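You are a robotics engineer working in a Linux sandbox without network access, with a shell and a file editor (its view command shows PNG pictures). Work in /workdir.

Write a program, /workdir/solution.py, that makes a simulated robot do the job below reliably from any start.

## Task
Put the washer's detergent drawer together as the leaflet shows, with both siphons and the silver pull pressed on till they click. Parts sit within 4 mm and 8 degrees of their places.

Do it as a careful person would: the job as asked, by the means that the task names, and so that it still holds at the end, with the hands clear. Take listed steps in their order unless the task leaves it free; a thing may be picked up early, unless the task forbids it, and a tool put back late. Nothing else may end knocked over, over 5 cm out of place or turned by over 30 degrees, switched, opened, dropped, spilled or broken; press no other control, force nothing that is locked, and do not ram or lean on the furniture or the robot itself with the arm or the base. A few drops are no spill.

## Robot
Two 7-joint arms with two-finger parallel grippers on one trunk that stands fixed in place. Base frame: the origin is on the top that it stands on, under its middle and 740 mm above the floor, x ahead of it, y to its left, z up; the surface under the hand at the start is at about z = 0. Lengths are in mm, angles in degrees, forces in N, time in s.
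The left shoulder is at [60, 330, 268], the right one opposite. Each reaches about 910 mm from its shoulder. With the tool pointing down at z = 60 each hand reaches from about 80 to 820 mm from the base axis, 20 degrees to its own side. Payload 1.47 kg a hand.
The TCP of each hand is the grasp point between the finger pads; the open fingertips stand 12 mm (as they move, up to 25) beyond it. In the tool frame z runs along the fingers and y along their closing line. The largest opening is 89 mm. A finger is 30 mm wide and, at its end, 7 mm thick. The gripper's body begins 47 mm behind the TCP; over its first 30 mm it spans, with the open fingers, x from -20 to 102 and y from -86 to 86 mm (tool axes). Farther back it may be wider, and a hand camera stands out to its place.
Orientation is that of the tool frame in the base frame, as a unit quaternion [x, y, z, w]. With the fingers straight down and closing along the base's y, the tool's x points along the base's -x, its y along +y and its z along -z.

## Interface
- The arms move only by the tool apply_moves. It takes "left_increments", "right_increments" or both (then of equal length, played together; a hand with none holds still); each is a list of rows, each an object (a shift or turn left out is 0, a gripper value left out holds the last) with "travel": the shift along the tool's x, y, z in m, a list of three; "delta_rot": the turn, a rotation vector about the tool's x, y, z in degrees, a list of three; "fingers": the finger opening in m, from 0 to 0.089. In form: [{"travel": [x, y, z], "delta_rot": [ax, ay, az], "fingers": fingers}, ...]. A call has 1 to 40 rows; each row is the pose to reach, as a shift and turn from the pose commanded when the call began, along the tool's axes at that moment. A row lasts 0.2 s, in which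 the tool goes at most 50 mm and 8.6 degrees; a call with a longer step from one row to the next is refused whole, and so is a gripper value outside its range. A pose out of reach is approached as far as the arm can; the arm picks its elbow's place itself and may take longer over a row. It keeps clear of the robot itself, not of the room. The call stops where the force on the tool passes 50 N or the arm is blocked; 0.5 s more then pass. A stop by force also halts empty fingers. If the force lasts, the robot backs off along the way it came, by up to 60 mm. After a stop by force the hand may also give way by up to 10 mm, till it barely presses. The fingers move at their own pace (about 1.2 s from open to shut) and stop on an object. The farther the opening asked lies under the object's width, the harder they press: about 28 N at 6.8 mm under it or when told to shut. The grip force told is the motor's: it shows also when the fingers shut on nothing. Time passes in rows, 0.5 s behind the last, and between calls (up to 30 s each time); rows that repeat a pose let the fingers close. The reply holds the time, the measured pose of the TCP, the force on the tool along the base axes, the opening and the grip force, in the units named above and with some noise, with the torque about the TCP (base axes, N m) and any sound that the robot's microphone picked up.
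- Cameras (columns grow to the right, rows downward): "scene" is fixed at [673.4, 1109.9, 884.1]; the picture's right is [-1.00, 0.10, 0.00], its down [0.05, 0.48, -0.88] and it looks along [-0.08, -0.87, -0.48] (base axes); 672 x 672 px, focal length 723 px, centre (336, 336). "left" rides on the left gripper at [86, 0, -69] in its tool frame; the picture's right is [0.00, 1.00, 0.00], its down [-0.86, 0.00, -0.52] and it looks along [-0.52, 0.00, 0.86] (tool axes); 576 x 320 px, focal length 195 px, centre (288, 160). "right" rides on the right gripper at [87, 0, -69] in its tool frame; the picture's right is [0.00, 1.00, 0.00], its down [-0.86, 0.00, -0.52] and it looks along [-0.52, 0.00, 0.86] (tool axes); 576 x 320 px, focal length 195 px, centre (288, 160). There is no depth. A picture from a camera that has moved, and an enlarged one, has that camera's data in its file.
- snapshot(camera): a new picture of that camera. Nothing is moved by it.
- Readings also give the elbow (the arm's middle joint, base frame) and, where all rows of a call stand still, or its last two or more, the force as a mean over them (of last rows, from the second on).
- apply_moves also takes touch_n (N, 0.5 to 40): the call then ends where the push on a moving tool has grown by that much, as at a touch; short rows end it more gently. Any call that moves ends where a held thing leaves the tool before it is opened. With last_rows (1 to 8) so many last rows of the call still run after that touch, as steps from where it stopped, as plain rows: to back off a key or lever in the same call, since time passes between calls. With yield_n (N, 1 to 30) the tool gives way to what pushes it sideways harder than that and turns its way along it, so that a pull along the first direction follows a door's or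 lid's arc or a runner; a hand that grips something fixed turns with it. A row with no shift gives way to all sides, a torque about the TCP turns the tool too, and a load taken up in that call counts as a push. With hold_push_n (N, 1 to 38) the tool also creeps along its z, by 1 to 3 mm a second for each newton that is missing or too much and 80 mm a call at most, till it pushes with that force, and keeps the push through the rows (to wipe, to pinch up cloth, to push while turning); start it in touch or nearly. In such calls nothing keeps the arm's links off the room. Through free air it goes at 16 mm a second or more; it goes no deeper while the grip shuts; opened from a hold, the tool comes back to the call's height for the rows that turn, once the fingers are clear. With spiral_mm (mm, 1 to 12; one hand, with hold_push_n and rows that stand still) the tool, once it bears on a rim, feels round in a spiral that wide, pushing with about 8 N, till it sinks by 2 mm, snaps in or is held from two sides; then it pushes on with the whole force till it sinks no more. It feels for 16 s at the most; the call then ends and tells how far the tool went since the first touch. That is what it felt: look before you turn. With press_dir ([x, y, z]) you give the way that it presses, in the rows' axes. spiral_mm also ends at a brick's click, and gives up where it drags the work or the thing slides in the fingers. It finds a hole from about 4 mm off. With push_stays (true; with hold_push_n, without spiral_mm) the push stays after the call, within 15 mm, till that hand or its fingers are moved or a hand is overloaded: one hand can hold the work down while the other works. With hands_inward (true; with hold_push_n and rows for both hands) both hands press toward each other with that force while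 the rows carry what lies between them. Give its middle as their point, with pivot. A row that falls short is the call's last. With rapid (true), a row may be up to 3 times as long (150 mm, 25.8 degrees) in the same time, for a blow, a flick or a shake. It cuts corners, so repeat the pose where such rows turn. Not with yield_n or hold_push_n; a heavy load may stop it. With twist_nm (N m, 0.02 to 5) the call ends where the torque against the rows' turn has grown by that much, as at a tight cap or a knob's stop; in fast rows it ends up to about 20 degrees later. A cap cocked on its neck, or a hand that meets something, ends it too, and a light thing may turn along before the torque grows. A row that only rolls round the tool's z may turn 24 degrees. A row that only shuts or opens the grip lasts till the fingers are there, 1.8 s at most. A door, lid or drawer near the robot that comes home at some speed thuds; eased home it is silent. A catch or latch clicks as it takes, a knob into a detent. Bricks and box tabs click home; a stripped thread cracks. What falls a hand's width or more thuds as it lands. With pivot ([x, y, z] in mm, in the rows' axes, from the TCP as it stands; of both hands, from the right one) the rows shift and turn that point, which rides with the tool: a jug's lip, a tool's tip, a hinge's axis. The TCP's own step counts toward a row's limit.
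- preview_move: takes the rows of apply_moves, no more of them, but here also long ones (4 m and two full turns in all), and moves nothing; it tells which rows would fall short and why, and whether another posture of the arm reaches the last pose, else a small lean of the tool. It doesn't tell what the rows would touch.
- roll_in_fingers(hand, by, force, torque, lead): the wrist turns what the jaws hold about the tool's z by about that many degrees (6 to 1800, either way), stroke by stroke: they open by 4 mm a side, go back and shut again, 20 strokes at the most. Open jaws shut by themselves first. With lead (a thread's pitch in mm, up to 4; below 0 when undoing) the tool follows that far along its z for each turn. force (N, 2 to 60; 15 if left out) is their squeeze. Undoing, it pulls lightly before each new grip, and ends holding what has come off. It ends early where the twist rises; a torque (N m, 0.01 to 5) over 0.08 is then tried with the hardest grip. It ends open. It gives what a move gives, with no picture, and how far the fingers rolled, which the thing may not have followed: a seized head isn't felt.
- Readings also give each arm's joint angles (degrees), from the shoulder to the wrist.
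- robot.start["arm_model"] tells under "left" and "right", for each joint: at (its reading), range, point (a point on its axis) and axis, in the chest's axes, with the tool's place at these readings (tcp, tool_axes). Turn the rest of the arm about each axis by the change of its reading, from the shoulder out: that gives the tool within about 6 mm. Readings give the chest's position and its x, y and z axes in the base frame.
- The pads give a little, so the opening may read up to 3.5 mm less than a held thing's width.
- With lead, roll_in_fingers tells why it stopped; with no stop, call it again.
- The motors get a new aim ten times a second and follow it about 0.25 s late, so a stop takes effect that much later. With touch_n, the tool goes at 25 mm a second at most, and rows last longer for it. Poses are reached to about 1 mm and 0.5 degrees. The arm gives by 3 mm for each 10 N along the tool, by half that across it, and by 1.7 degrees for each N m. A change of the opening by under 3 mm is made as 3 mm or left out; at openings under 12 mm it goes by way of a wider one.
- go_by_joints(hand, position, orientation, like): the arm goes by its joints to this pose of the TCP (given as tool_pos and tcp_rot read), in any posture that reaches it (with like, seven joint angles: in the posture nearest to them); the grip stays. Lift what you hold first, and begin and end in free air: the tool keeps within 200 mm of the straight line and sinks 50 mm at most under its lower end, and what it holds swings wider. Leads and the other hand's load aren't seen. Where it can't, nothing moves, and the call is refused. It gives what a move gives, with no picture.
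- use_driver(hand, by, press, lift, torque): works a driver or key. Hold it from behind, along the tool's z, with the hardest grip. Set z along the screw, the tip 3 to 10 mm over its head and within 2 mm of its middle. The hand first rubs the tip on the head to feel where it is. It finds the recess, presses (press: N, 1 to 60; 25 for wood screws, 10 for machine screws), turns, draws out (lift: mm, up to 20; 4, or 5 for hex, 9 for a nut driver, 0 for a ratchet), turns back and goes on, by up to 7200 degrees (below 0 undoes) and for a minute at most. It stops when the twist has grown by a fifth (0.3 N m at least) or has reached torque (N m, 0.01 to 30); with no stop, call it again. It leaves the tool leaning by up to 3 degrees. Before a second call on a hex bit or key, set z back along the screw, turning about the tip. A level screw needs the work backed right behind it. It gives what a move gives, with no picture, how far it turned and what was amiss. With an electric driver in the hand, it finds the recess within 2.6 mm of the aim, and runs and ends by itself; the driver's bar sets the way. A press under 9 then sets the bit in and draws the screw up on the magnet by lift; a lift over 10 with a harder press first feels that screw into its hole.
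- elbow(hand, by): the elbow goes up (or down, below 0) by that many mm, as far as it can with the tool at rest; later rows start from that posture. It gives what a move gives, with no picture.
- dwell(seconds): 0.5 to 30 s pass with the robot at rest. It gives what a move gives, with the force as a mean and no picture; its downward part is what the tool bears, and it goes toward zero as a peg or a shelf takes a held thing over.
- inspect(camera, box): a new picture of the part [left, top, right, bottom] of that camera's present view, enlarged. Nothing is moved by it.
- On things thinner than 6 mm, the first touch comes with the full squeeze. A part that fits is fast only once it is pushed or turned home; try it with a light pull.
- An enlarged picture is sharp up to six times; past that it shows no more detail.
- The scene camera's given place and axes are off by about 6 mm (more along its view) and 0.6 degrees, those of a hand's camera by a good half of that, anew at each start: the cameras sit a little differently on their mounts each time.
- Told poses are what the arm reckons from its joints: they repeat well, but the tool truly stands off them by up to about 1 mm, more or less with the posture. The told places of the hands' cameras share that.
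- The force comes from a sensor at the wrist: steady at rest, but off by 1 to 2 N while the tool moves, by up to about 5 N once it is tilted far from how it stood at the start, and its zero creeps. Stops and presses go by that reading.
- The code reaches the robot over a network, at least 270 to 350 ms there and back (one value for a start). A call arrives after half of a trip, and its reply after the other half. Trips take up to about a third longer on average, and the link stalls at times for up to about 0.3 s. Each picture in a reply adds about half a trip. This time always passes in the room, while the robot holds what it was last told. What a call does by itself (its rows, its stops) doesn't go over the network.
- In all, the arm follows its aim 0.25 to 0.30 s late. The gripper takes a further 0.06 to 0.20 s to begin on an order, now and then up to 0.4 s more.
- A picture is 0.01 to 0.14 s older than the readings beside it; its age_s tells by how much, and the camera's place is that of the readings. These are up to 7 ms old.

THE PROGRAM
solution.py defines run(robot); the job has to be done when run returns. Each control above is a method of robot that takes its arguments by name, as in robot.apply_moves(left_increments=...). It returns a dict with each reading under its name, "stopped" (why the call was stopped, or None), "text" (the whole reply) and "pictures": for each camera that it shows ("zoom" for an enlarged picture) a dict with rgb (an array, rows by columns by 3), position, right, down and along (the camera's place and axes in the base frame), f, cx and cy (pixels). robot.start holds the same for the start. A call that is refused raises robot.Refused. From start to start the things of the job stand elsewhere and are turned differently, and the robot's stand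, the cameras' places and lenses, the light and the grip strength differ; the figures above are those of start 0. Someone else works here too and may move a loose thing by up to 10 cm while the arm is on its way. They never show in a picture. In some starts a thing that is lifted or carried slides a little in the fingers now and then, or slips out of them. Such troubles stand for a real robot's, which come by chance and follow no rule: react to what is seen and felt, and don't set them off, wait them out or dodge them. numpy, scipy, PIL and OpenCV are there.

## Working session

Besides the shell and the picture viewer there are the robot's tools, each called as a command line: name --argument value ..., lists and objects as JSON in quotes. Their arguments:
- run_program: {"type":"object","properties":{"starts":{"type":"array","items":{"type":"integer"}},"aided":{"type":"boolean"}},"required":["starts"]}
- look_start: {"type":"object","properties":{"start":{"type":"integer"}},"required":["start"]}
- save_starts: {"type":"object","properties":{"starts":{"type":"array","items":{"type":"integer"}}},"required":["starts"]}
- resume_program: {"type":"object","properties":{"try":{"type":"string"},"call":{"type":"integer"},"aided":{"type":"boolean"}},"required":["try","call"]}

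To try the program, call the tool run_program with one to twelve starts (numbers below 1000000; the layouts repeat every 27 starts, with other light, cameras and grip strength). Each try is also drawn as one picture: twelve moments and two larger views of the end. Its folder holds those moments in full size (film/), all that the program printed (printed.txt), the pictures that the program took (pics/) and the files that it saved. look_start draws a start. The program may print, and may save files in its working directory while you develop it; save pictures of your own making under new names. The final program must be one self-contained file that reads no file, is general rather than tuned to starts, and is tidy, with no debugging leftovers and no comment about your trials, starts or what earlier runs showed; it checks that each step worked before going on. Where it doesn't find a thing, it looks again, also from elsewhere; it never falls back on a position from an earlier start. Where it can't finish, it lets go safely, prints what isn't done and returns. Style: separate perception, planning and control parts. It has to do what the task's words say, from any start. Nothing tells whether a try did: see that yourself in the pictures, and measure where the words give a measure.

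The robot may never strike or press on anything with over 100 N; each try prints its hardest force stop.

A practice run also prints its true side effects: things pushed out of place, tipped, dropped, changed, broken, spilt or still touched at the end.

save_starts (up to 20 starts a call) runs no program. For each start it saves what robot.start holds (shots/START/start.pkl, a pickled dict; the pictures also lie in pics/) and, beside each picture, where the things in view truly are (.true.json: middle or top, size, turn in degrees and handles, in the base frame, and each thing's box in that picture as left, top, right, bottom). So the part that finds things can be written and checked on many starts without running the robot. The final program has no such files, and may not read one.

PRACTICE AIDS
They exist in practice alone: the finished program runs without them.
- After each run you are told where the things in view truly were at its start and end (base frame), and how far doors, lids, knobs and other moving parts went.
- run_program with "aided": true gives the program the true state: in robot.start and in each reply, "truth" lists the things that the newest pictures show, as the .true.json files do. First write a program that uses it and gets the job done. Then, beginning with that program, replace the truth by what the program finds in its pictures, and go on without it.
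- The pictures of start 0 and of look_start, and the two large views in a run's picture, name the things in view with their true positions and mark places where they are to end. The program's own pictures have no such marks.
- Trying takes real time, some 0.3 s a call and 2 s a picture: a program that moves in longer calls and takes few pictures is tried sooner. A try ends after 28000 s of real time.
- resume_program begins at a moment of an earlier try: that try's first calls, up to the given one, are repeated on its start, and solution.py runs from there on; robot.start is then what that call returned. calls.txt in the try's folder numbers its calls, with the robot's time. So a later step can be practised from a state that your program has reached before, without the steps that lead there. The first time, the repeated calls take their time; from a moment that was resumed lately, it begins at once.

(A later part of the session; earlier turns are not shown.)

```bash
cd /workdir && cat src/job.py
```

```text
class Job:
    """Fits the parts one after the other."""

    def __init__(self, robot):
        self.scene = Scene()
        self.arms = Arms(robot, self.scene)
        self.lookout = Lookout(self.arms, self.scene)

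    def prepare(self):
        self.arms.clear_the_way()
        self.lookout.survey()

    def fit_part(self, part):
        """Looks how things stand with a part and does what that calls for, till it is fitted."""
        setbacks = collections.Counter()
        for _ in range(20):
            if part.fitted or 6 in setbacks.values():
                break
            try:
                if hand := self.arms.loaded():
                    self.carry_on(hand)
                else:
                    self.step(part)
            except Setback as setback:
                print(f"The {part.name}: {setback}.")
                setbacks[str(setback)] += 1
                self.back_off()
        if not part.fitted:
            raise Setback(f"the {part.name} won't go in")

    def step(self, part):
        scene, lookout = self.scene, self.lookout
        views = lookout.locate(part)
        lookout.recheck(views, [thing for thing in scene.known(part) if not getattr(thing, "fitted", False)])
        hand = views[0].hand
        if np.linalg.norm(part.middle - apply(part.base.pose, part.seat)) < 120 and part.misfit()[2] < 25:
            lookout.locate(scene.shell, hand)
        if part.seated() and part.clicked == part.clicks:
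            part.fitted = True
        elif part.engaged() and not part.stuck:
            self.press(part, hand)
        elif transfer := plan_transfer(self.arms.reaches(hand, part), part):
            log("plan", describe(transfer))  # dev
            self.take(part, transfer)
            if transfer.leaving:
                self.deliver(transfer.reach, transfer.leaving)
            elif not self.hand_over(transfer.reach.hand):
                self.set_down(transfer.reach.hand)
        else:
            self.drag(part, hand)

    def carry_on(self, hand):
        """Brings what a hand holds to its seat, by way of the other hand if need be; failing that, sets it down."""
        part, mishaps = hand.part, hand.grip.mishaps
        if mishaps:
            for thing in dict.fromkeys((self.scene.shell, part.base)):
                self.lookout.locate(thing)
            self.lookout.held(hand)
        reach = self.arms.reach(hand)
        if mishaps < 3 and lean(hand.grip, np.eye(4)) < 70 and (berth := plan_seating(reach, part, hand.grip)):
            self.deliver(reach, berth)
        elif mishaps >= 3 or not self.hand_over(hand):
            self.set_down(hand)

    def back_off(self):
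        """Lifts the hands out from among the things; fingers that hold nothing are opened a little first."""
        for hand in self.arms.hands:
            if hand.part and not hand.pinches(hand.grip.width):
                hand.forget_load()
            if hand.part:
                hand.grip.mishaps += 1
            lowest = apply(hand.tool, hand.skin())[:, 2].min()
            if lowest < TRAVEL_HEIGHT:
                hand.rise(TRAVEL_HEIGHT + 5 - lowest, 8)

    def take(self, part, transfer):
        """Closes the fingers on a part and lifts it."""
        reach, grip, berth = transfer.reach, transfer.grip, transfer.taking
        hand, closing, tip = reach.hand, berth.tool[:3, 1], [fingertip(grip.width) * Z]
        top = apply(part.pose, part.shape.skin)[:, 2].max()
        lowest = apply(berth.tool, hand_skin(berth.opening, True))[:, 2].min()
        above = (top + 10 - lowest) * unit(Z - closing[2] * closing)
        self.arms.go(reach, shifted(berth.tool, above), berth.posture, berth.opening)
        self.lookout.confirm(hand, part)
        goal = part.pose @ grip.skew @ grip.hold
        part.tried.append(goal)
        hand.settle(shifted(goal, above), tip, 0.8)
        hand.slide(goal, 3, touch_n=5)
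        log("down", twist_between(hand.tool, goal))  # dev
        if gap(hand.tool, goal)[0] > 2.5:
            raise Setback("the fingers met something")
        if grip.skims:
            hand.set_fingers(grip.opening(3))
            hand.rise(-10, 0.6, touch_n=3.5)
            log("skim", twist_between(hand.tool, goal), hand.force)  # dev
        slack = apply(inverse(goal), hand.tool[:3, 3]) * (1, 0, 1)
        hand.set_fingers(0)
        log("shut", hand.width, hand.force)  # dev
        if not hand.pinches(grip.width):
            hand.set_fingers(berth.opening)
            raise Setback("the fingers missed it")
        hand.bear(part, replace(grip, hold=grip.hold @ pose(slack)))
        part.clicked = part.stuck = False
        if reason := hand.rise(45, 8):
            raise Setback(f"the lift was {reason}")
        self.lookout.held(hand)

    def hand_over(self, giver):
        """Passes the held part to the other hand in the air; tells whether there is a way to."""
        part, taker = giver.part, giver.other
        reaches = self.arms.reaches(giver, part)
        meeting = plan_handover(*reaches, part, giver.grip)
        if not meeting:
            return False
        log("meeting", meeting.giving.tool[:3, 3], meeting.giving.tool[:3, 2], meeting.waiting.tool[:3, 2], meeting.grip.width, lean(meeting.grip, np.eye(4)), meeting.cost)  # dev
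        self.arms.go(reaches[0], meeting.giving.tool, meeting.giving.posture)
        giver.bear(part, replace(giver.grip, hold=self.lookout.held(giver)))
        self.arms.go_beside(taker, meeting.waiting)
        try:
            self.receive(taker, part, meeting.grip)
        finally:
            empty, berth = (giver, meeting.giving) if taker.part else (taker, meeting.waiting)
            empty.set_fingers(berth.opening)
            empty.slide(empty.tool @ pose(-stand_off(part) * Z), 8)
        self.lookout.held(taker)
        return True

    def receive(self, taker, part, grip):
        """Closes the fingers on a part that the other hand holds out."""
        depth = fingertip(taker.width) - apply(inverse(grip.hold), part.shape.skin)[:, 2].min()
        before = grip.hold @ pose(-(depth + 8) * Z)
        if taker.slide(part.pose @ before, 5, touch_n=8):
            raise Setback("something is in the other hand's way")
        at = self.lookout.offered(taker, part)
        taker.run([twist_between(taker.tool, at @ before)] * 2)
        taker.slide(at @ grip.hold, 3, touch_n=5)
        log("over", twist_between(taker.tool, at @ grip.hold), taker.force)  # dev
        if gap(taker.tool, at @ grip.hold)[0] > 2.5:
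            raise Setback("the other hand's fingers met something")
        slack = apply(inverse(at @ grip.hold), taker.tool[:3, 3]) * (1, 0, 1)
        taker.set_fingers(0)
        log("shut", taker.width, taker.force)  # dev
        if not taker.pinches(grip.width):
            raise Setback("the other hand's fingers missed it")
        taker.other.forget_load()
        taker.bear(part, replace(grip, hold=grip.hold @ pose(slack)))

    def deliver(self, reach, berth):
        hand, part, snaps = reach.hand, reach.hand.part, reach.hand.snaps
        self.insert(reach, berth)
        part.clicked = part.clicks and hand.snaps > snaps
        if part.clicks:
            self.press(part, hand)
        elif not part.mark or len(part.tried) == 1:  # one that may have tumbled is examined anew
            self.check(part, hand)

    def let_go(self, hand, opening):
        hand.forget_load()
        hand.set_fingers(opening)
        hand.rise(45, 8)

    def set_down(self, hand):
        """Lays the held part on a board."""
        part, reach = hand.part, self.arms.reach(hand)
        berth = plan_setting_down(reach, part, hand.grip, self.scene.boards)
        if not berth:
            raise Setback("there is no place for it")
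        goal = berth.goal.pose
        self.arms.go_over(reach, goal @ hand.grip.hold, berth.posture)
        hold = self.lookout.held(hand)
        hand.settle(shifted(goal, 25 * Z) @ hold, apply(inverse(hold), [part.shape.middle]), 1.5)
        hand.slide(shifted(goal, -7 * Z) @ hold, 0.8, touch_n=2.5)
        log("set down", twist_between(hand.tool @ inverse(hold), goal), hand.force)  # dev
        self.let_go(hand, berth.opening)
        part.pose = goal

    def insert(self, reach, berth):
        """Lines a held part up over its seat by sight, lowers it in by touch and lets it go."""
        hand, part, base = reach.hand, reach.hand.part, reach.hand.part.base
        in_base = pose(part.seat, base.pose[:3, :3].T @ berth.goal.pose[:3, :3])
        foot = [(x, y, 0) for x, y in itertools.product(*zip(part.shape.low[:2], part.shape.high[:2]))]
        self.arms.go_over(reach, berth.goal.pose @ hand.grip.hold, berth.posture)
        for look in range(4):
            hold = self.lookout.held(hand)
            if not self.lookout.follow(hand, base, apply(base.pose, part.seat) + 30 * Z):
                raise Setback(f"the {base.name} has moved")
            seat = base.pose @ in_base
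            aim = base.pose @ shifted(in_base, (part.lead_in + 3) * Z + np.multiply(part.stand_off, look == 0)) @ hold
            miss = np.abs(apply(aim @ inverse(hold), foot) - apply(hand.tool @ inverse(hold), foot))[:, :2].max()
            hand.settle(aim, apply(inverse(hold), foot), 0.3 if look else 0.8)
            if look and miss < 1.5:
                break

        def height():
            return (hand.tool @ inverse(hold))[2, 3] - seat[2, 3]

        if not hand.rise(-9, 0.8, touch_n=3):
            log("lead", height(), hand.force, twist_between(hand.tool @ inverse(hold), seat))  # dev
            hand.rise(berth.drop - 1 - height(), 1.2, touch_n=4)
        log("in", height(), hand.force, twist_between(hand.tool @ inverse(hold), seat))  # dev
        entered = max(berth.drop + 3.5, part.guided)
        if height() > entered and part.clicks and hand.pinches(hand.grip.width):
            hand.run([STILL] * 2, hold_push_n=8, spiral_mm=3, press_dir=(-Z @ hand.tool[:3, :3]).tolist())
            log("SPIRAL", height(), twist_between(hand.tool @ inverse(hold), seat))  # dev
        if height() > entered or not hand.pinches(hand.grip.width):
            raise Setback("it doesn't find its way in")
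        self.let_go(hand, berth.opening)
        part.pose = shifted(seat, max(height() - 45 - berth.drop, 0) * Z)

    def press(self, part, hand):
        """Presses a part home with the shut fingertips, harder and harder till it clicks."""
        crown = part.crown or (0, 0, part.shape.high[2])
        seat = part.base.pose @ pose(part.seat, part.base.pose[:3, :3].T @ part.pose[:3, :3])
        way = apply(seat, crown) - apply(part.pose, crown)
        headings = yaw_of(seat) + np.arange(0, 360, 45)
        for reach in self.arms.reaches(hand, part):
            if berth := plan_poke(reach, apply(part.pose, crown), headings, (0 * Z, way[2] * Z)):
                break
        else:
            raise Setback("the fingers can't get at its top")
        hand, tip = reach.hand, [fingertip(0) * Z]
        self.arms.go(reach, shifted(berth.tool, 25 * Z), berth.posture, 0)
        at = self.lookout.glance(hand, part, (1, 1, 3, 1, 1, 1))
        if at is None:
            raise Setback("it isn't in its seat")
        berth.tool[:3, 3] += apply(at, crown) - apply(part.pose, crown)
        hand.settle(shifted(berth.tool, 10 * Z), tip, 0.8)

        def height():
            return apply(hand.tool, tip)[0, 2] - apply(seat, crown)[2]

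        snaps, rest = hand.snaps, hand.force
        hand.rise(-height() - 4, 1.2, touch_n=4)
        log("touch", height(), hand.force)  # dev
        limit = 42 if part.clicks and not part.clicked else 15
        for _ in range(16):
            missing = limit - (hand.force - rest)[2]
            if missing < 3 or hand.snaps > snaps or hand.rise(-min(2.5, missing / 5), 1.0):
                break
            log("press", height(), hand.force)  # dev
        part.clicked = part.clicks and (part.clicked or hand.snaps > snaps or (missing < 3 and height() < 2))
        part.stuck = not part.clicked if part.clicks else height() > 3.5
        hand.run([up * UPWARD for up in (4, 8, 14, 25, 40, 55)])
        part.pose = seat
        self.check(part, hand)

    def check(self, part, hand):
        """Notes the part as fitted if the pictures from where the hand is show it in its seat."""
        local = inverse(part.base.pose) @ part.pose
        if self.lookout.follow(hand, part.base, part.middle):
            part.pose = part.base.pose @ local
            at = self.lookout.glance(hand, part, (0.7, 0.7, 4, 1.5, 1.5, 1))
            if at is not None:
                part.pose = at
                part.fitted = part.seated() and part.clicked == part.clicks
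        log("CHECK", part.name, part.fitted, list(part.misfit()))  # dev

    def drag(self, part, hand):
        """Presses lightly on a part that can't be taken hold of, and draws it to where there is more room."""
        for reach in self.arms.reaches(hand, part):
            berth, way = plan_dragging(reach, part)
            if berth:
                hand = reach.hand
                self.arms.go(reach, shifted(berth.tool, 25 * Z), berth.posture, 0)
                self.lookout.confirm(hand, part)
                if not hand.rise(-30, 1.2, touch_n=3):
                    raise Setback("the fingers missed it")
                log("DRAG", way, twist_between(hand.tool, berth.tool), hand.force)  # dev
                hand.slide(shifted(hand.tool, way), 2, hold_push_n=5)
                log("dragged", twist_between(hand.tool, berth.tool), hand.force)  # dev
                hand.rise(50, 8)
                part.pose = shifted(part.pose, way)
                return
        raise Setback("it can't be taken hold of")

    def inspect(self):
        """Looks at the drawer from several sides; a part that isn't seen in its seat no longer counts as fitted."""
        scene, shell = self.scene, self.scene.shell
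        views = self.lookout.around(shell, 210, 4)
        if self.lookout.find(shell, views, shell.middle, 20) < 0.42:
            self.lookout.locate(shell)
            views = self.lookout.around(shell, 210, 4)
        for part in scene.parts:
            others = scene.known(part)
            part.pose = fit(part.shape, part.pose, views, (2, 2, 3, 2, 2, 2), (3, 2, 1.4, 1, 0.7, 0.5), others)
            part.fitted = part.fitted and support(part.shape, part.pose, views, others)[0] > 0.4 and part.seated()
            log("FINAL", part.name, part.fitted, support(part.shape, part.pose, views, others)[0], list(part.misfit()))  # dev

    def withdraw(self):
        """Sets down what is still held and takes the hands clear."""
        for hand in self.arms.hands:
            with contextlib.suppress(Setback):
                if hand.part:
                    self.set_down(hand)
            if hand.part:
                hand.rise(-apply(hand.tool, hand.skin())[:, 2].min(), 4, touch_n=3)
                self.let_go(hand, hand.width + 10)
            with contextlib.suppress(Setback):
                self.back_off()
                self.arms.park(hand)


def run(robot):
    job = Job(robot)
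    parts = job.scene.parts
    try:
        job.prepare()
        for _ in range(3):
            for part in parts:
                job.fit_part(part)
            job.inspect()
            if all(part.fitted for part in parts):
                break
    except (Setback, robot.Refused) as trouble:
        print(f"Stopped: {trouble}.")
    job.withdraw()
    missing = [part.name for part in parts if not part.fitted]
    print(f"Not fitted: {', '.join(missing)}." if missing else "The drawer is put together.")
```

```bash
cd /workdir && cat src/vision.py
```

```text
# ======================================================================================================================
# Perception
# ======================================================================================================================
FAINT_EDGE = 0.04
# How far a guessed pose may be off, in shifts and turns: of a camera's mount, of a part, of a thing flat on the table.
MOUNT_PLAY = (5, 5, 5, 0.5, 0.5, 0.5)
LOOSE = (8, 8, 8, 12, 12, 12)
FLAT = (8, 8, 0.01, 0.01, 0.01, 5)
# Hue, its spread, and the saturations at which a colour begins and is full.
HUES = {"pink": (20, 20, 0.08, 0.2), "purple": (68, 18, 0.1, 0.25), "blue": (138, 22, 0.15, 0.3),
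        "teal": (190, 16, 0.15, 0.3), "green": (232, 16, 0.15, 0.35), "yellow": (277, 9, 0.25, 0.5),
        "orange": (298, 12, 0.45, 0.75), "wood": (300, 20, 0.08, 0.18)}
COLOURLESS = {"white", "silver", "dark"}


def _ramp(value, zero, one):
    return np.clip((value - zero) / (one - zero), 0, 1)


class View:
    """A picture from a hand's camera, whose told place is corrected by that hand's `mount`."""

    def __init__(self, picture, hand):
        self.hand, self.tool, self.other_arm = hand, hand.tool, []
        self.gripper = Thing("gripper", gripper_shape(round(hand.width)), "dark", pose=hand.tool)
        self.loads = [replace(hand.part)] if hand.part else []
        if other := hand.other:
            self.loads.append(Thing("other hand", hand_shape(round(other.width)), "dark", pose=other.tool))
            self.other_arm = [Box(*np.add.outer(ball, (-55, 55))) for ball in other.arm.forward(other.joints)[1][:9]]
        self.f, self.centre = picture["f"], np.array([picture["cx"], picture["cy"]]) - 0.5
        axes = np.array([picture["right"], picture["down"], picture["along"]]).T
        self.told = pose(picture["position"], Rotation.from_matrix(axes).as_matrix())
        self.rgb, self.size = picture["rgb"], np.array(picture["rgb"].shape[1::-1])
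        self._masked_with = self._clear = None

    @property
    def camera(self):
        return self.told @ self.hand.mount

    def project(self, points):
        q = apply(inverse(self.camera), points)
        return self.centre + self.f * q[..., :2] / np.maximum(q[..., 2:], 8)

    def depth(self, points):
        return apply(inverse(self.camera), points)[..., 2]

    def grain(self, point):
        """The size of a pixel at this point."""
        return max(self.depth(point), 40) / self.f

    def _corners(self, points):
        return np.clip(self.project(points), -9000, 9000).round().astype(np.int32)

    def silhouette(self, solids, at, margin):
        mask = np.zeros(self.size[::-1], np.uint8)
        for solid in solids:
            points = apply(at, solid.skin(400.0))
            if self.depth(points).min() < 8:
                points = apply(at, solid.skin(15.0))
                points = points[self.depth(points) > 8]
            if not len(points):
                continue
            hull = cv2.convexHull(self._corners(points))
            cv2.fillConvexPoly(mask, hull, 1)
            cv2.polylines(mask, [hull], True, 1, 1 + 2 * int(margin))
        return mask > 0

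    def drawing(self, thing):
        """Where the thing's edges run in the picture."""
        mask = np.zeros(self.size[::-1], np.uint8)
        points, tangents, *_ = thing.shape.visible_edges(apply(inverse(thing.pose), self.camera[:3, 3]))
        ends = points[:, None] + 0.6 * thing.shape.step * np.stack([tangents, -tangents], 1)
        return cv2.polylines(mask, self._corners(apply(thing.pose, ends)), False, 1, 1 + int(self.f / 150)) > 0

    @property
    def clear(self):
        """Where neither the gripper nor the other arm covers the picture."""
        if self._masked_with is not self.hand.mount:
            covered = self.silhouette(self.gripper.shape.solids, self.tool, 2 + self.f / 100)
            covered |= self.silhouette(self.other_arm, np.eye(4), 0)
            self._masked_with, self._clear = self.hand.mount, ~covered
        return self._clear

    def tones(self):
        return np.log(cv2.GaussianBlur(self.rgb.astype(np.float32), (0, 0), 0.8) + 20)

    def chroma(self):
        """Red and blue against green."""
        return self.tones[..., ::2] - self.tones[..., 1:2]

    def likeness(self, colour):
        """How well each pixel has a colour, from 0 to 1."""
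        red, blue = cv2.split(self.chroma() - self.hand.white)
        saturation, hue = cv2.cartToPolar(red, blue, angleInDegrees=True)
        if colour in HUES:
            middle, spread, faint, full = HUES[colour]
            off = np.abs((hue - middle + 180) % 360 - 180)
            return _ramp(off, 1.5 * spread, spread) * _ramp(saturation, faint, full)
        light = self.tones[..., 1] - np.percentile(self.tones[::4, ::4, 1], 60)
        if colour == "dark":
            return _ramp(light, 0.35, -0.1) * _ramp(saturation, 0.45, 0.2)
        return _ramp(saturation, 0.28, 0.14) * _ramp(light, -0.6, 0.3)

    def grain_lines(self):
        """Each pixel's edge as a vector of twice its angle, so that clutter cancels out in a blur."""
        gx, gy = (cv2.Sobel(self.tones, cv2.CV_32F, *order, scale=1 / 8) for order in ((1, 0), (0, 1)))
        xx, yy, xy = (cv2.transform(a * b, np.ones((1, 3))) for a, b in ((gx, gx), (gy, gy), (gx, gy)))
        return np.dstack([xx - yy, 2 * xy]) / (xx + yy + (2 * FAINT_EDGE) ** 2)[..., None]

    def shows(self, points):
        """Which points lie in the picture and clear of the gripper; at the fingers they may be in front of it."""
        pixels, local = self.project(points), apply(inverse(self.tool), points)
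        x, y = np.clip(pixels.round(), 0, self.size - 1).astype(int).T
        clear = self.clear[y, x]
        doubtful = ~clear & (np.abs(local) < (70, 100, 75)).all(axis=1)
        if doubtful.any():
            eye = apply(inverse(self.tool), self.camera[:3, 3])
            clear[doubtful] = ~self.gripper.shape.pierced(eye, local[doubtful] + 1.5 * (X + Z))
            clear[doubtful] &= ~self.gripper.shape.pierced(eye, local[doubtful] - 1.5 * (X + Z))
        return clear & ((pixels > 2) & (pixels < self.size - 3)).all(axis=1)


def _sample(image, pixels):
    return cv2.remap(image, pixels.astype(np.float32), None, cv2.INTER_LINEAR, borderMode=cv2.BORDER_REPLICATE)


@dataclass
class Match:
    """Points on a thing's edges, their normals in the picture, and how far off and how plain its edges are there."""
    view: View
    points: np.ndarray
    normals: np.ndarray
    offsets: np.ndarray
    strengths: np.ndarray
    outline: np.ndarray


def match_edges(view, shape, at, reach, others):
    """Looks for the picture's edges within about `reach` mm of those that the shape would show at this pose."""
    eye = view.camera[:3, 3]
    points, tangents, outward, outline, index = shape.visible_edges(apply(inverse(at), eye))
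    keep = view.shows(apply(at, points))
    for other in (*others, *view.loads):
        if keep.any() and other.shape is not shape:
            local = inverse(other.pose)
            keep[keep] = ~other.shape.pierced(apply(local, eye), apply(local @ at, points[keep]))
    if not keep.any():
        return None
    points, tangents, outward = apply(at, points[keep]), tangents[keep] @ at[:3, :3].T, outward[keep] @ at[:3, :3].T
    pixels = view.project(points)
    along = unit(view.project(points + 0.1 * tangents) - pixels)
    normals = along[:, ::-1] * (1, -1)
    normals *= np.sign(((view.project(points + 0.1 * outward) - pixels) * normals).sum(1))[:, None]
    sigma = max(reach / view.grain(points.mean(axis=0)), 1.0)
    steps = np.arange(-int(2.5 * sigma + 3), int(2.5 * sigma + 3) + 1)
    lines = pixels[:, None] + steps[:, None] * normals[:, None]
    profiles = sum(_sample(view.tones, lines + k * along[:, None]) for k in (-2.5, 0, 2.5)) / 3
    change, steps = (profiles[:, 2:] - profiles[:, :-2]) / 2, steps[1:-1]
    slope = np.linalg.norm(change, axis=2)
    if shape.pale:
        faces = shape.edges[index[keep], 6:12].reshape(-1, 2, 3) @ at[:3, :3].T
        brighter = ((view.project(points - 0.1 * faces.sum(axis=1) * (1, 1, 0)) - pixels) * normals).sum(1)
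        slope *= change.sum(axis=2) * (brighter * (faces[..., 2].max(axis=1) > 0.95))[:, None] >= 0
    peaks = np.zeros_like(slope)
    peaks[:, 1:-1] = slope[:, 1:-1] * ((slope[:, 1:-1] >= slope[:, 2:]) & (slope[:, 1:-1] > slope[:, :-2]))
    plain = peaks ** 2 / (peaks ** 2 + FAINT_EDGE ** 2)
    merit = np.sqrt(plain * peaks / (peaks + 0.2)) * np.exp(-0.5 * (steps / sigma) ** 2)
    best = np.clip(merit.argmax(axis=1), 1, len(steps) - 2)
    rows = np.arange(len(best))
    a, b, c = (slope[rows, best + k] for k in (-1, 0, 1))
    offsets = steps[best] + np.clip(0.5 * (a - c) / np.minimum(a - 2 * b + c, -1e-6), -1, 1)
    return Match(view, points, normals, offsets, plain[rows, best], outline[keep])


def _jacobians(match, pivot):
    """How the edge points move along their normals (in pixels) with a twist of the thing, and of the camera."""
    camera = match.view.camera
    q = apply(inverse(camera), match.points)
    n = match.normals
    g = np.c_[n, -(n * q[:, :2]).sum(1) / q[:, 2]] * match.view.f / q[:, 2:]
    world = g @ camera[:3, :3].T
    return np.c_[world, np.radians(cross(match.points - pivot, world))], -np.c_[g, np.radians(cross(q, g))]


def _solve(jacobian, offsets, weights, noise, stiffness, pull):
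    """The step that best explains the offsets, with little heed to those far off, against a Gaussian prior."""
    step = np.zeros(len(pull))
    for _ in range(5):
        heed = weights / (1 + ((offsets - jacobian @ step) / noise) ** 2) ** 2 / noise ** 2
        step = np.linalg.solve(jacobian.T @ (jacobian * heed[:, None]) + stiffness,
                               jacobian.T @ (heed * offsets) + stiffness @ pull)
    return step


def fit(shape, guess, views, play, reaches, others=(), axes=np.eye(3), hands=(), trust=np.inf):
    """Moves a shape from a guessed pose onto the pictures' edges, and corrects the mounts of `hands` along with it.

    `play` tells how far the guess may be off, in shifts and turns along `axes`. A picture counts as no more than
    `trust` separate measurements.
    """
    at, centre = guess, pose(shape.middle)
    frame = np.kron(np.eye(2), axes)
    stiffness = np.diag(np.r_[np.zeros(6), np.tile(1 / np.array(MOUNT_PLAY) ** 2, len(hands))])
    stiffness[:6, :6] = frame @ np.diag(1 / np.array(play, float) ** 2) @ frame.T
    for reach in reaches:
        matches = [m for m in (match_edges(view, shape, at, reach, others) for view in views) if m]
        if not matches:
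            break
        pivot, rows, noise = apply(at, shape.middle), [], []
        for m in matches:
            by_thing, by_camera = _jacobians(m, pivot)
            rows.append(np.hstack([by_thing] + [by_camera * (hand is m.view.hand) for hand in hands]))
            noise.append(np.full(len(by_thing), np.hypot(0.8 * reach / m.view.grain(pivot), 0.7)))
        pull = np.concatenate([twist_between(at @ centre, guess @ centre)]
                              + [twist_between(np.eye(4), inverse(hand.mount)) for hand in hands])
        weights = np.concatenate([m.strengths * min(0.3, trust / (m.strengths.sum() + 1)) for m in matches])
        step = _solve(np.vstack(rows), np.concatenate([m.offsets for m in matches]), weights, np.concatenate(noise),
                      stiffness, pull)
        at = nudged(at @ centre, step[:6]) @ inverse(centre)
        for hand, twist in zip(hands, step[6:].reshape(-1, 6)):
            hand.mount = hand.mount @ nudged(np.eye(4), twist)
    return at


def support(shape, at, views, others=(), reach=0.5):
    """The share of the shape's edges in view that the pictures bear out, and how many samples were in view."""
    hits, weights = 0.0, 0.0
    for view in views:
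        m = match_edges(view, shape, at, reach, others)
        if m:
            sigma = np.hypot(reach / view.grain(m.points.mean(axis=0)), 0.6)
            weight = np.where(m.outline, 1.0, 0.5)
            hits += (weight * m.strengths * np.exp(-0.5 * (m.offsets / sigma) ** 2)).sum()
            weights += weight.sum()
    return hits / (weights + 5), weights


def _blur(layers, sigma):
    """Blurred maps of edge vectors with the colour's gradient, and of colour with openness; and their shrinkage."""
    shrink = 2 ** int(np.clip(np.log2(sigma / 1.5), 0, 4))
    small = cv2.resize(layers, None, fx=1 / shrink, fy=1 / shrink, interpolation=cv2.INTER_AREA)
    small = cv2.GaussianBlur(small, (0, 0), sigma / shrink)
    lines = small[..., :2] * max(1.0, 0.7 * sigma)
    lines /= np.maximum(np.hypot(lines[..., :1], lines[..., 1:]), 1)
    colour = small[..., 2] / np.maximum(small[..., 3], 0.05)
    slope = [-2.5 * sigma / shrink * g * small[..., 3] for g in np.gradient(colour)[::-1]]
    return np.dstack([lines] + slope).astype(np.float32), small[..., 2:].copy(), shrink


class Probe:
    """Scores many poses of a thing at once, by blurred maps of the pictures' edges and of the thing's colour."""

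    def __init__(self, thing, views, others):
        self.thing, self.views, self.maps = thing, views, [{} for _ in views]
        shape = thing.shape
        seen = np.zeros(len(shape.edges))
        for rest, (a, b) in itertools.product(thing.rests, ((0, 0.1), (1, 0.3), (-1, -0.3), (0.3, -1), (-0.3, 1))):
            seen[shape.visible_edges(shape.middle + 900 * rest.T @ (0.7 * a, 0.7 * b, 1))[4]] += 1
        rng = np.random.default_rng(0)
        e = shape.edges[np.argsort(rng.random(len(seen)) ** (1 / (seen + 1e-6)))[-int(70 + shape.radius):]]
        tangents, n1, n2, self.sides = e[:, 3:6], e[:, 6:9], e[:, 9:12], e[:, 13].astype(np.float32)
        points = e[:, :3] + 0.7 * e[:, 12:13] * (n1 + n2) * (self.sides == 0)[:, None]
        bulge = ((shape.skin @ unit(n1 + n2).T).max(axis=0) - (points * unit(n1 + n2)).sum(1))
        self.on_hull = ((bulge < 4) | (self.sides != 0)).astype(np.float32)
        self.limbs = (e[:, 12] * self.sides).astype(np.float32)
        self.points = np.c_[points, np.ones(len(e))].T.astype(np.float32)
        self.lines = np.c_[cross(points, tangents), tangents].T.astype(np.float32)
        self.faces = [np.c_[n, -(n * points).sum(1)].T.astype(np.float32) for n in (n1, n2, cross(n1 + n2, tangents))]
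        body = shape.skin[rng.choice(len(shape.skin), 24)]
        self.body = np.c_[shape.middle + 0.9 * (body - shape.middle), np.ones(24)].T.astype(np.float32)
        self.layers = [self._layers(view, others) for view in views]

    def _layers(self, view, others):
        """Maps of the edges and the colour that no known thing accounts for, and of where the thing could show."""
        free, edges, colour = view.clear.copy(), view.grain_lines(), view.likeness(self.thing.colour)
        for other in (t for t in (*others, *view.loads) if t.shape is not self.thing.shape):
            if other.name == "leaflet" or other in view.loads or other.colour == self.thing.colour == "wood":
                free &= ~view.silhouette(other.shape.solids, other.pose, 1)
            elif other.colour == self.thing.colour or {other.colour, self.thing.colour} <= COLOURLESS:
                colour *= ~view.silhouette(other.shape.solids, other.pose, 1)
            if other.colour != "wood":
                edges *= ~view.drawing(other)[..., None]
        return np.dstack([edges, colour, np.ones(free.shape, np.float32)]) * free[..., None]

    def _blurred(self, k, sigma):
        """A view's maps at about this blur; the last two are kept."""
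        sigma, kept = 1.3 ** round(np.log(max(sigma, 1.0)) / np.log(1.3)), self.maps[k]
        kept[sigma] = kept.pop(sigma, None) or _blur(self.layers[k], sigma)
        if len(kept) > 2:
            del kept[next(iter(kept))]
        return kept[sigma]

    def _pixels(self, view, q, shrink):
        scale = view.f / shrink / np.maximum(q[:, 2], 30)
        cx, cy = ((view.centre + 0.5) / shrink - 0.5).tolist()
        return q[:, 0] * scale + cx, q[:, 1] * scale + cy, scale

    def _view_sums(self, k, poses, blur):
        view = self.views[k]
        local = (inverse(view.camera) @ poses)[:, :3].astype(np.float32)
        rot, shift = local[..., :3], local[..., 3]
        lines, colours, shrink = self._blurred(k, blur * view.f / max(np.median(shift[:, 2]), 60))
        x, y, scale = self._pixels(view, (local.reshape(-1, 4) @ self.points).reshape(len(poses), 3, -1), shrink)
        skew = cross(shift[:, None], rot.transpose(0, 2, 1)).transpose(0, 2, 1)
        nx, ny = (np.c_[rot[:, i], skew[:, i]] @ self.lines for i in (0, 1))
        norm = 1 / (np.hypot(nx, ny) + 1e-3)
        nx, ny = nx * norm, ny * norm
        eye = np.c_[-np.einsum("nij,ni->nj", rot, shift), np.ones(len(poses), np.float32)]
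        f1, f2, outward = (eye @ face for face in self.faces)
        limb = self.sides != 0
        x, y = x + nx * self.limbs * scale, y + ny * self.limbs * scale
        found = cv2.remap(lines, x, y, cv2.INTER_LINEAR)
        free = cv2.remap(colours, x, y, cv2.INTER_LINEAR)[..., 1]
        shown, rim = limb | (f1 > 0) | (f2 > 0), (limb | (f1 * f2 < 0)) * self.on_hull
        agree = (found[..., 0] * (nx * nx - ny * ny) + found[..., 1] * 2 * nx * ny) * shown
        contrast = (found[..., 2] * nx + found[..., 3] * ny) * np.where(limb, self.sides, np.sign(outward)) * rim
        x, y, _ = self._pixels(view, (local.reshape(-1, 4) @ self.body).reshape(len(poses), 3, -1), shrink)
        fill = cv2.remap(colours, x, y, cv2.INTER_LINEAR)
        return np.array([[a.mean(axis=1) for a in sums] for sums in (
            (agree, contrast, fill[..., 0]), (free * shown + 0.07, free * rim + 0.03, fill[..., 1] + 0.1))])

    def scores(self, poses, blur):
        sums = np.zeros((2, 3, len(poses)))
        middles = poses[:, :3, :3] @ self.thing.shape.middle + poses[:, :3, 3]
        for k, view in enumerate(self.views):
            beyond = (np.abs(view.project(middles) - view.size / 2) - view.size / 2).max(axis=1)
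            shown = np.flatnonzero(beyond < 0.5 * self.thing.shape.radius * view.f / 300)
            for rows in np.array_split(shown, len(shown) // 800 + 1) if len(shown) else ():
                sums[..., rows] += self._view_sums(k, poses[rows], blur)
        heed = (0.8, 0.1, 0.1) if self.thing.colour in ("silver", "dark") else (0.45, 0.3, 0.25)
        doubt = np.array([[0.3], [0.12], [0.5]]) * max(1, len(self.views) / 5)
        sunk = np.maximum(-3 - (poses[:, 2].astype(np.float32) @ self.points).min(axis=1), 0)
        return heed @ (sums[0] / (sums[1] + doubt)) - sunk / 80

    def tint(self, at):
        """How much of the thing's colour shows where the upper half of it would be."""
        points = apply(at, self.body[:3].T)
        points = points[points[:, 2] >= np.median(points[:, 2])]
        sums = sum(_sample(layers, view.project(points)[None])[0, view.shows(points), 2:].sum(axis=0)
                   for view, layers in zip(self.views, self.layers))
        return sums[0] / (sums[1] + 1)

    def interest(self, points):
        """How much of the thing's colour, with edges to it, shows around each point."""
        total, seen = np.zeros(len(points)), np.full(len(points), 0.5)
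        for view, layers in zip(self.views, self.layers):
            near = cv2.dilate(layers[..., 2].copy(), np.ones((3, 3), np.uint8))
            marks = np.dstack([np.hypot(layers[..., 0], layers[..., 1]) * near, layers[..., 3]])
            pixels = view.project(points)
            inside = view.shows(points)
            if inside.any():
                size = 3 + int(1.6 * self.thing.shape.radius / view.grain(points[inside].mean(axis=0)))
                x, y = pixels[inside].astype(int).T
                marks = cv2.blur(marks, (size, size))[y, x]
                total[inside] += marks[:, 0]
                seen[inside] += marks[:, 1]
        return total / seen

    def climb(self, poses, blur, freedoms):
        """One step uphill for each pose, in those of its shifts and turns that are free."""
        middle, rows = self.thing.shape.middle, np.arange(len(poses))
        stride = 0.6 * blur * np.repeat([1, np.degrees(1.4 / self.thing.shape.radius)], 3)

        def moved(steps):
            twists = steps * stride
            out = np.repeat(poses[:, None], steps.shape[1], axis=1)
            spins = Rotation.from_rotvec(twists[..., 3:].reshape(-1, 3), degrees=True).as_matrix()
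            out[..., :3, :3] = spins.reshape(len(poses), -1, 3, 3) @ out[..., :3, :3]
            out[..., :3, 3] += twists[..., :3] + (poses[:, None, :3, :3] - out[..., :3, :3]) @ middle
            return out, self.scores(out.reshape(-1, 4, 4), blur).reshape(len(poses), -1)

        axes = np.eye(6)[list(freedoms)]
        near, near_scores = moved(np.tile(np.vstack([axes, -axes]), (len(poses), 1, 1)))
        uphill = unit((near_scores[:, :len(axes)] - near_scores[:, len(axes):]) @ axes)
        far, far_scores = moved(uphill[:, None] * np.array([0, 0.5, 1.2, 2.2])[:, None])
        scores = np.c_[near_scores, far_scores]
        best = scores.argmax(axis=1)
        return np.concatenate([near, far], axis=1)[rows, best], scores[rows, best]


def _distinct(thing, poses, scores, apart, count):
    """The best poses that differ from each other in place or turn."""
    order = np.argsort(-scores)[:4000]
    poses, kept = poses[order], []
    middles = poses[:, :3, :3] @ thing.shape.middle + poses[:, :3, 3]
    while len(poses) and len(kept) < count:
        kept.append(poses[0])
        axis, roll = poses[:, :3, 2] @ poses[0, :3, 2], poses[:, :3, 0] @ poses[0, :3, 0]
        roll = roll if thing.twins == 1 else np.abs(roll) if thing.twins == 2 else axis
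        other = (np.linalg.norm(middles - middles[0], axis=1) > apart) | (np.minimum(axis, roll) < 0.92)
        poses, middles = poses[other], middles[other]
    return np.array(kept)


def _laid(thing, at, floors):
    """The pose eased into the nearest way of lying, on each of the floors."""
    rot = thing.eased(at)
    level = pose(apply(at, thing.shape.middle) - rot @ thing.shape.middle, rot)
    lowest = apply(level, thing.shape.skin)[:, 2].min()
    return [shifted(level, (floor - lowest) * Z) for floor in floors if abs(floor - lowest) < 7]


def _off_support(points, known):
    """How deep the points reach into the table or a board, or how far they float, beyond a small error."""
    floor = np.zeros(len(points))
    for board in (t for t in known if t.colour == "wood"):
        floor[(np.abs(apply(inverse(board.pose), points)[:, :2]) < board.shape.high[:2] - 4).all(axis=1)] = BOARD_TOP
    height = (points[:, 2] - floor).min()
    if height < 4:
        return max(-height - 2.5, 0)
    return max(min([height] + [t.shape.distance(apply(inverse(t.pose), points)).min() for t in known]) - 4, 0)


def _peaks(probe, starts, blur, freedoms, count):
    """The poses that the probe rates best after climbing from the most promising starts."""
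    poses = _distinct(probe.thing, starts, probe.scores(starts, blur), 2.2 * blur, 24 + 2 * count)
    for shrink, spare in ((1, 4), (0.7, 2.2), (0.5, 1), (0.35, 0.4), (0.22, 0)):
        for _ in range(3):
            poses, scores = probe.climb(poses, shrink * blur, freedoms)
        scores += 0.7 * probe.scores(poses, blur)
        poses = _distinct(probe.thing, poses, scores, blur, int(count + max(count, 8) * spare))
    return list(poses)


def _candidates(probe, cells, ways, blur, freedoms, count):
    """The poses that the probe rates best, starting from each way of lying on each cell."""
    thing, shape, starts = probe.thing, probe.thing.shape, []
    for way in ways:
        sweep = 360 / thing.twins if abs(way[2, 2]) > 0.99 else 360
        lift = ((shape.middle - shape.skin) @ way[2]).max()
        for yaw in np.arange(0, sweep, np.degrees(1.4 * blur / shape.radius)):
            poses = np.tile(pose(rot=turn(Z, yaw) @ way), (len(cells), 1, 1))
            poses[:, :3, 3] = cells + lift * Z - poses[0, :3, :3] @ shape.middle
            starts.append(poses)
    return _peaks(probe, np.concatenate(starts), blur, freedoms, count)


def search(thing, views, centres, radius, known, floors=(5,), hints=()):
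    """The pose of a thing within `radius` of one of the `centres` that the pictures bear out best, and its support."""
    shape, loose = thing.shape, isinstance(thing, Part)
    carried, probe = loose and bool(thing.tried), Probe(thing, views, known)
    blur = float(np.clip(shape.radius / 7, 4, 14))
    centres = np.atleast_2d(centres)[:, :2]
    spans = [np.arange(along.min() - radius, along.max() + radius + 1, 1.4 * blur) for along in centres.T]
    cells = np.stack(np.meshgrid(*spans, floors), -1).reshape(-1, 3)
    cells = cells[np.linalg.norm(cells[:, None, :2] - centres, axis=2).min(axis=1) <= radius]
    cells[:, 0] = np.maximum(cells[:, 0], 100)  # in front of the robot
    interest = probe.interest(cells + shape.middle[2] * Z)
    order = np.argsort(-interest)
    ends = [min(most, (interest >= share * interest.max()).sum()) for share, most in ((0.4, 2500), (0.2, 5000))]
    cells, faint = cells[order[:ends[0]]], cells[order[ends[0]:ends[1]]]
    poses = _candidates(probe, cells, thing.rests, blur, range(6) if loose else (0, 1, 5), 10 if loose else 5)
    if thing.colour == "silver" and len(faint):  # a mirror may show dark
        poses += _candidates(probe, faint, thing.rests, blur, range(6), 10)
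    if carried and radius < 50:  # it may have fallen: each way of lying, and of leaning on something, gets its chance
        for rest in thing.rests:
            poses += _candidates(probe, cells, [rest], blur, (0, 1, 2, 5), 3)
            poses += _candidates(probe, cells, [turn(axis, 30) @ rest for axis in (X, -X, Y, -Y)], blur, range(6), 2)

    def tried(guess, reaches):
        at = fit(shape, guess, views, LOOSE if loose else FLAT, reaches, known)
        share, count = support(shape, at, views, known)
        rank = (share + probe.scores(at[None], 1.5)[0]) * (count + 1) ** 0.1
        if not loose:
            return rank, at, share
        # Most parts stand upright, few lean on something, and one that is in its seat shows less of itself.
        resting = angle(at[2, :3], thing.eased(at)[2]) < 5
        likely = 0.12 * (at[2, 2] > 0.98) + 0.08 * resting + 0.35 * (carried and thing.engaged(at))
        doubt = _off_support(apply(at, shape.skin), known) / 20 + (thing.colour in HUES) * max(0.4 - probe.tint(at), 0)
        return rank + likely - doubt, at, share - doubt

    if not loose:
        hints = [pose(at[:3, 3] * (1, 1, 0), turn(Z, yaw_of(at))) for at in hints]
    if carried:
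        hints = [*hints, *(thing.base.pose @ pose(thing.seat + k * thing.lead_in / 4 * Z) for k in range(3))]
    results = sorted((tried(guess, (2, 1.4, 1, 0.7, 0.5)) for guess in [*poses, *hints]), key=lambda r: -r[0])
    if loose:
        best = results[0][1]
        beside = [shifted(best, side * axis * shape.radius / 13) for side in SIDES for axis in best[:3, :3].T]
        results += [tried(guess, (2, 1.4, 1, 0.7, 0.5)) for guess in beside]
        laid = [guess for _, at, _ in results[:3] for guess in _laid(thing, at, (0, BOARD_TOP))]
        results += [tried(guess, (1, 0.7, 0.5, 0.4)) for guess in laid]
    DEBUG[:] = sorted(results, key=lambda r: -r[0])  # dev
    return max(results, key=lambda r: r[0])[1:]
DEBUG = []  # dev
```

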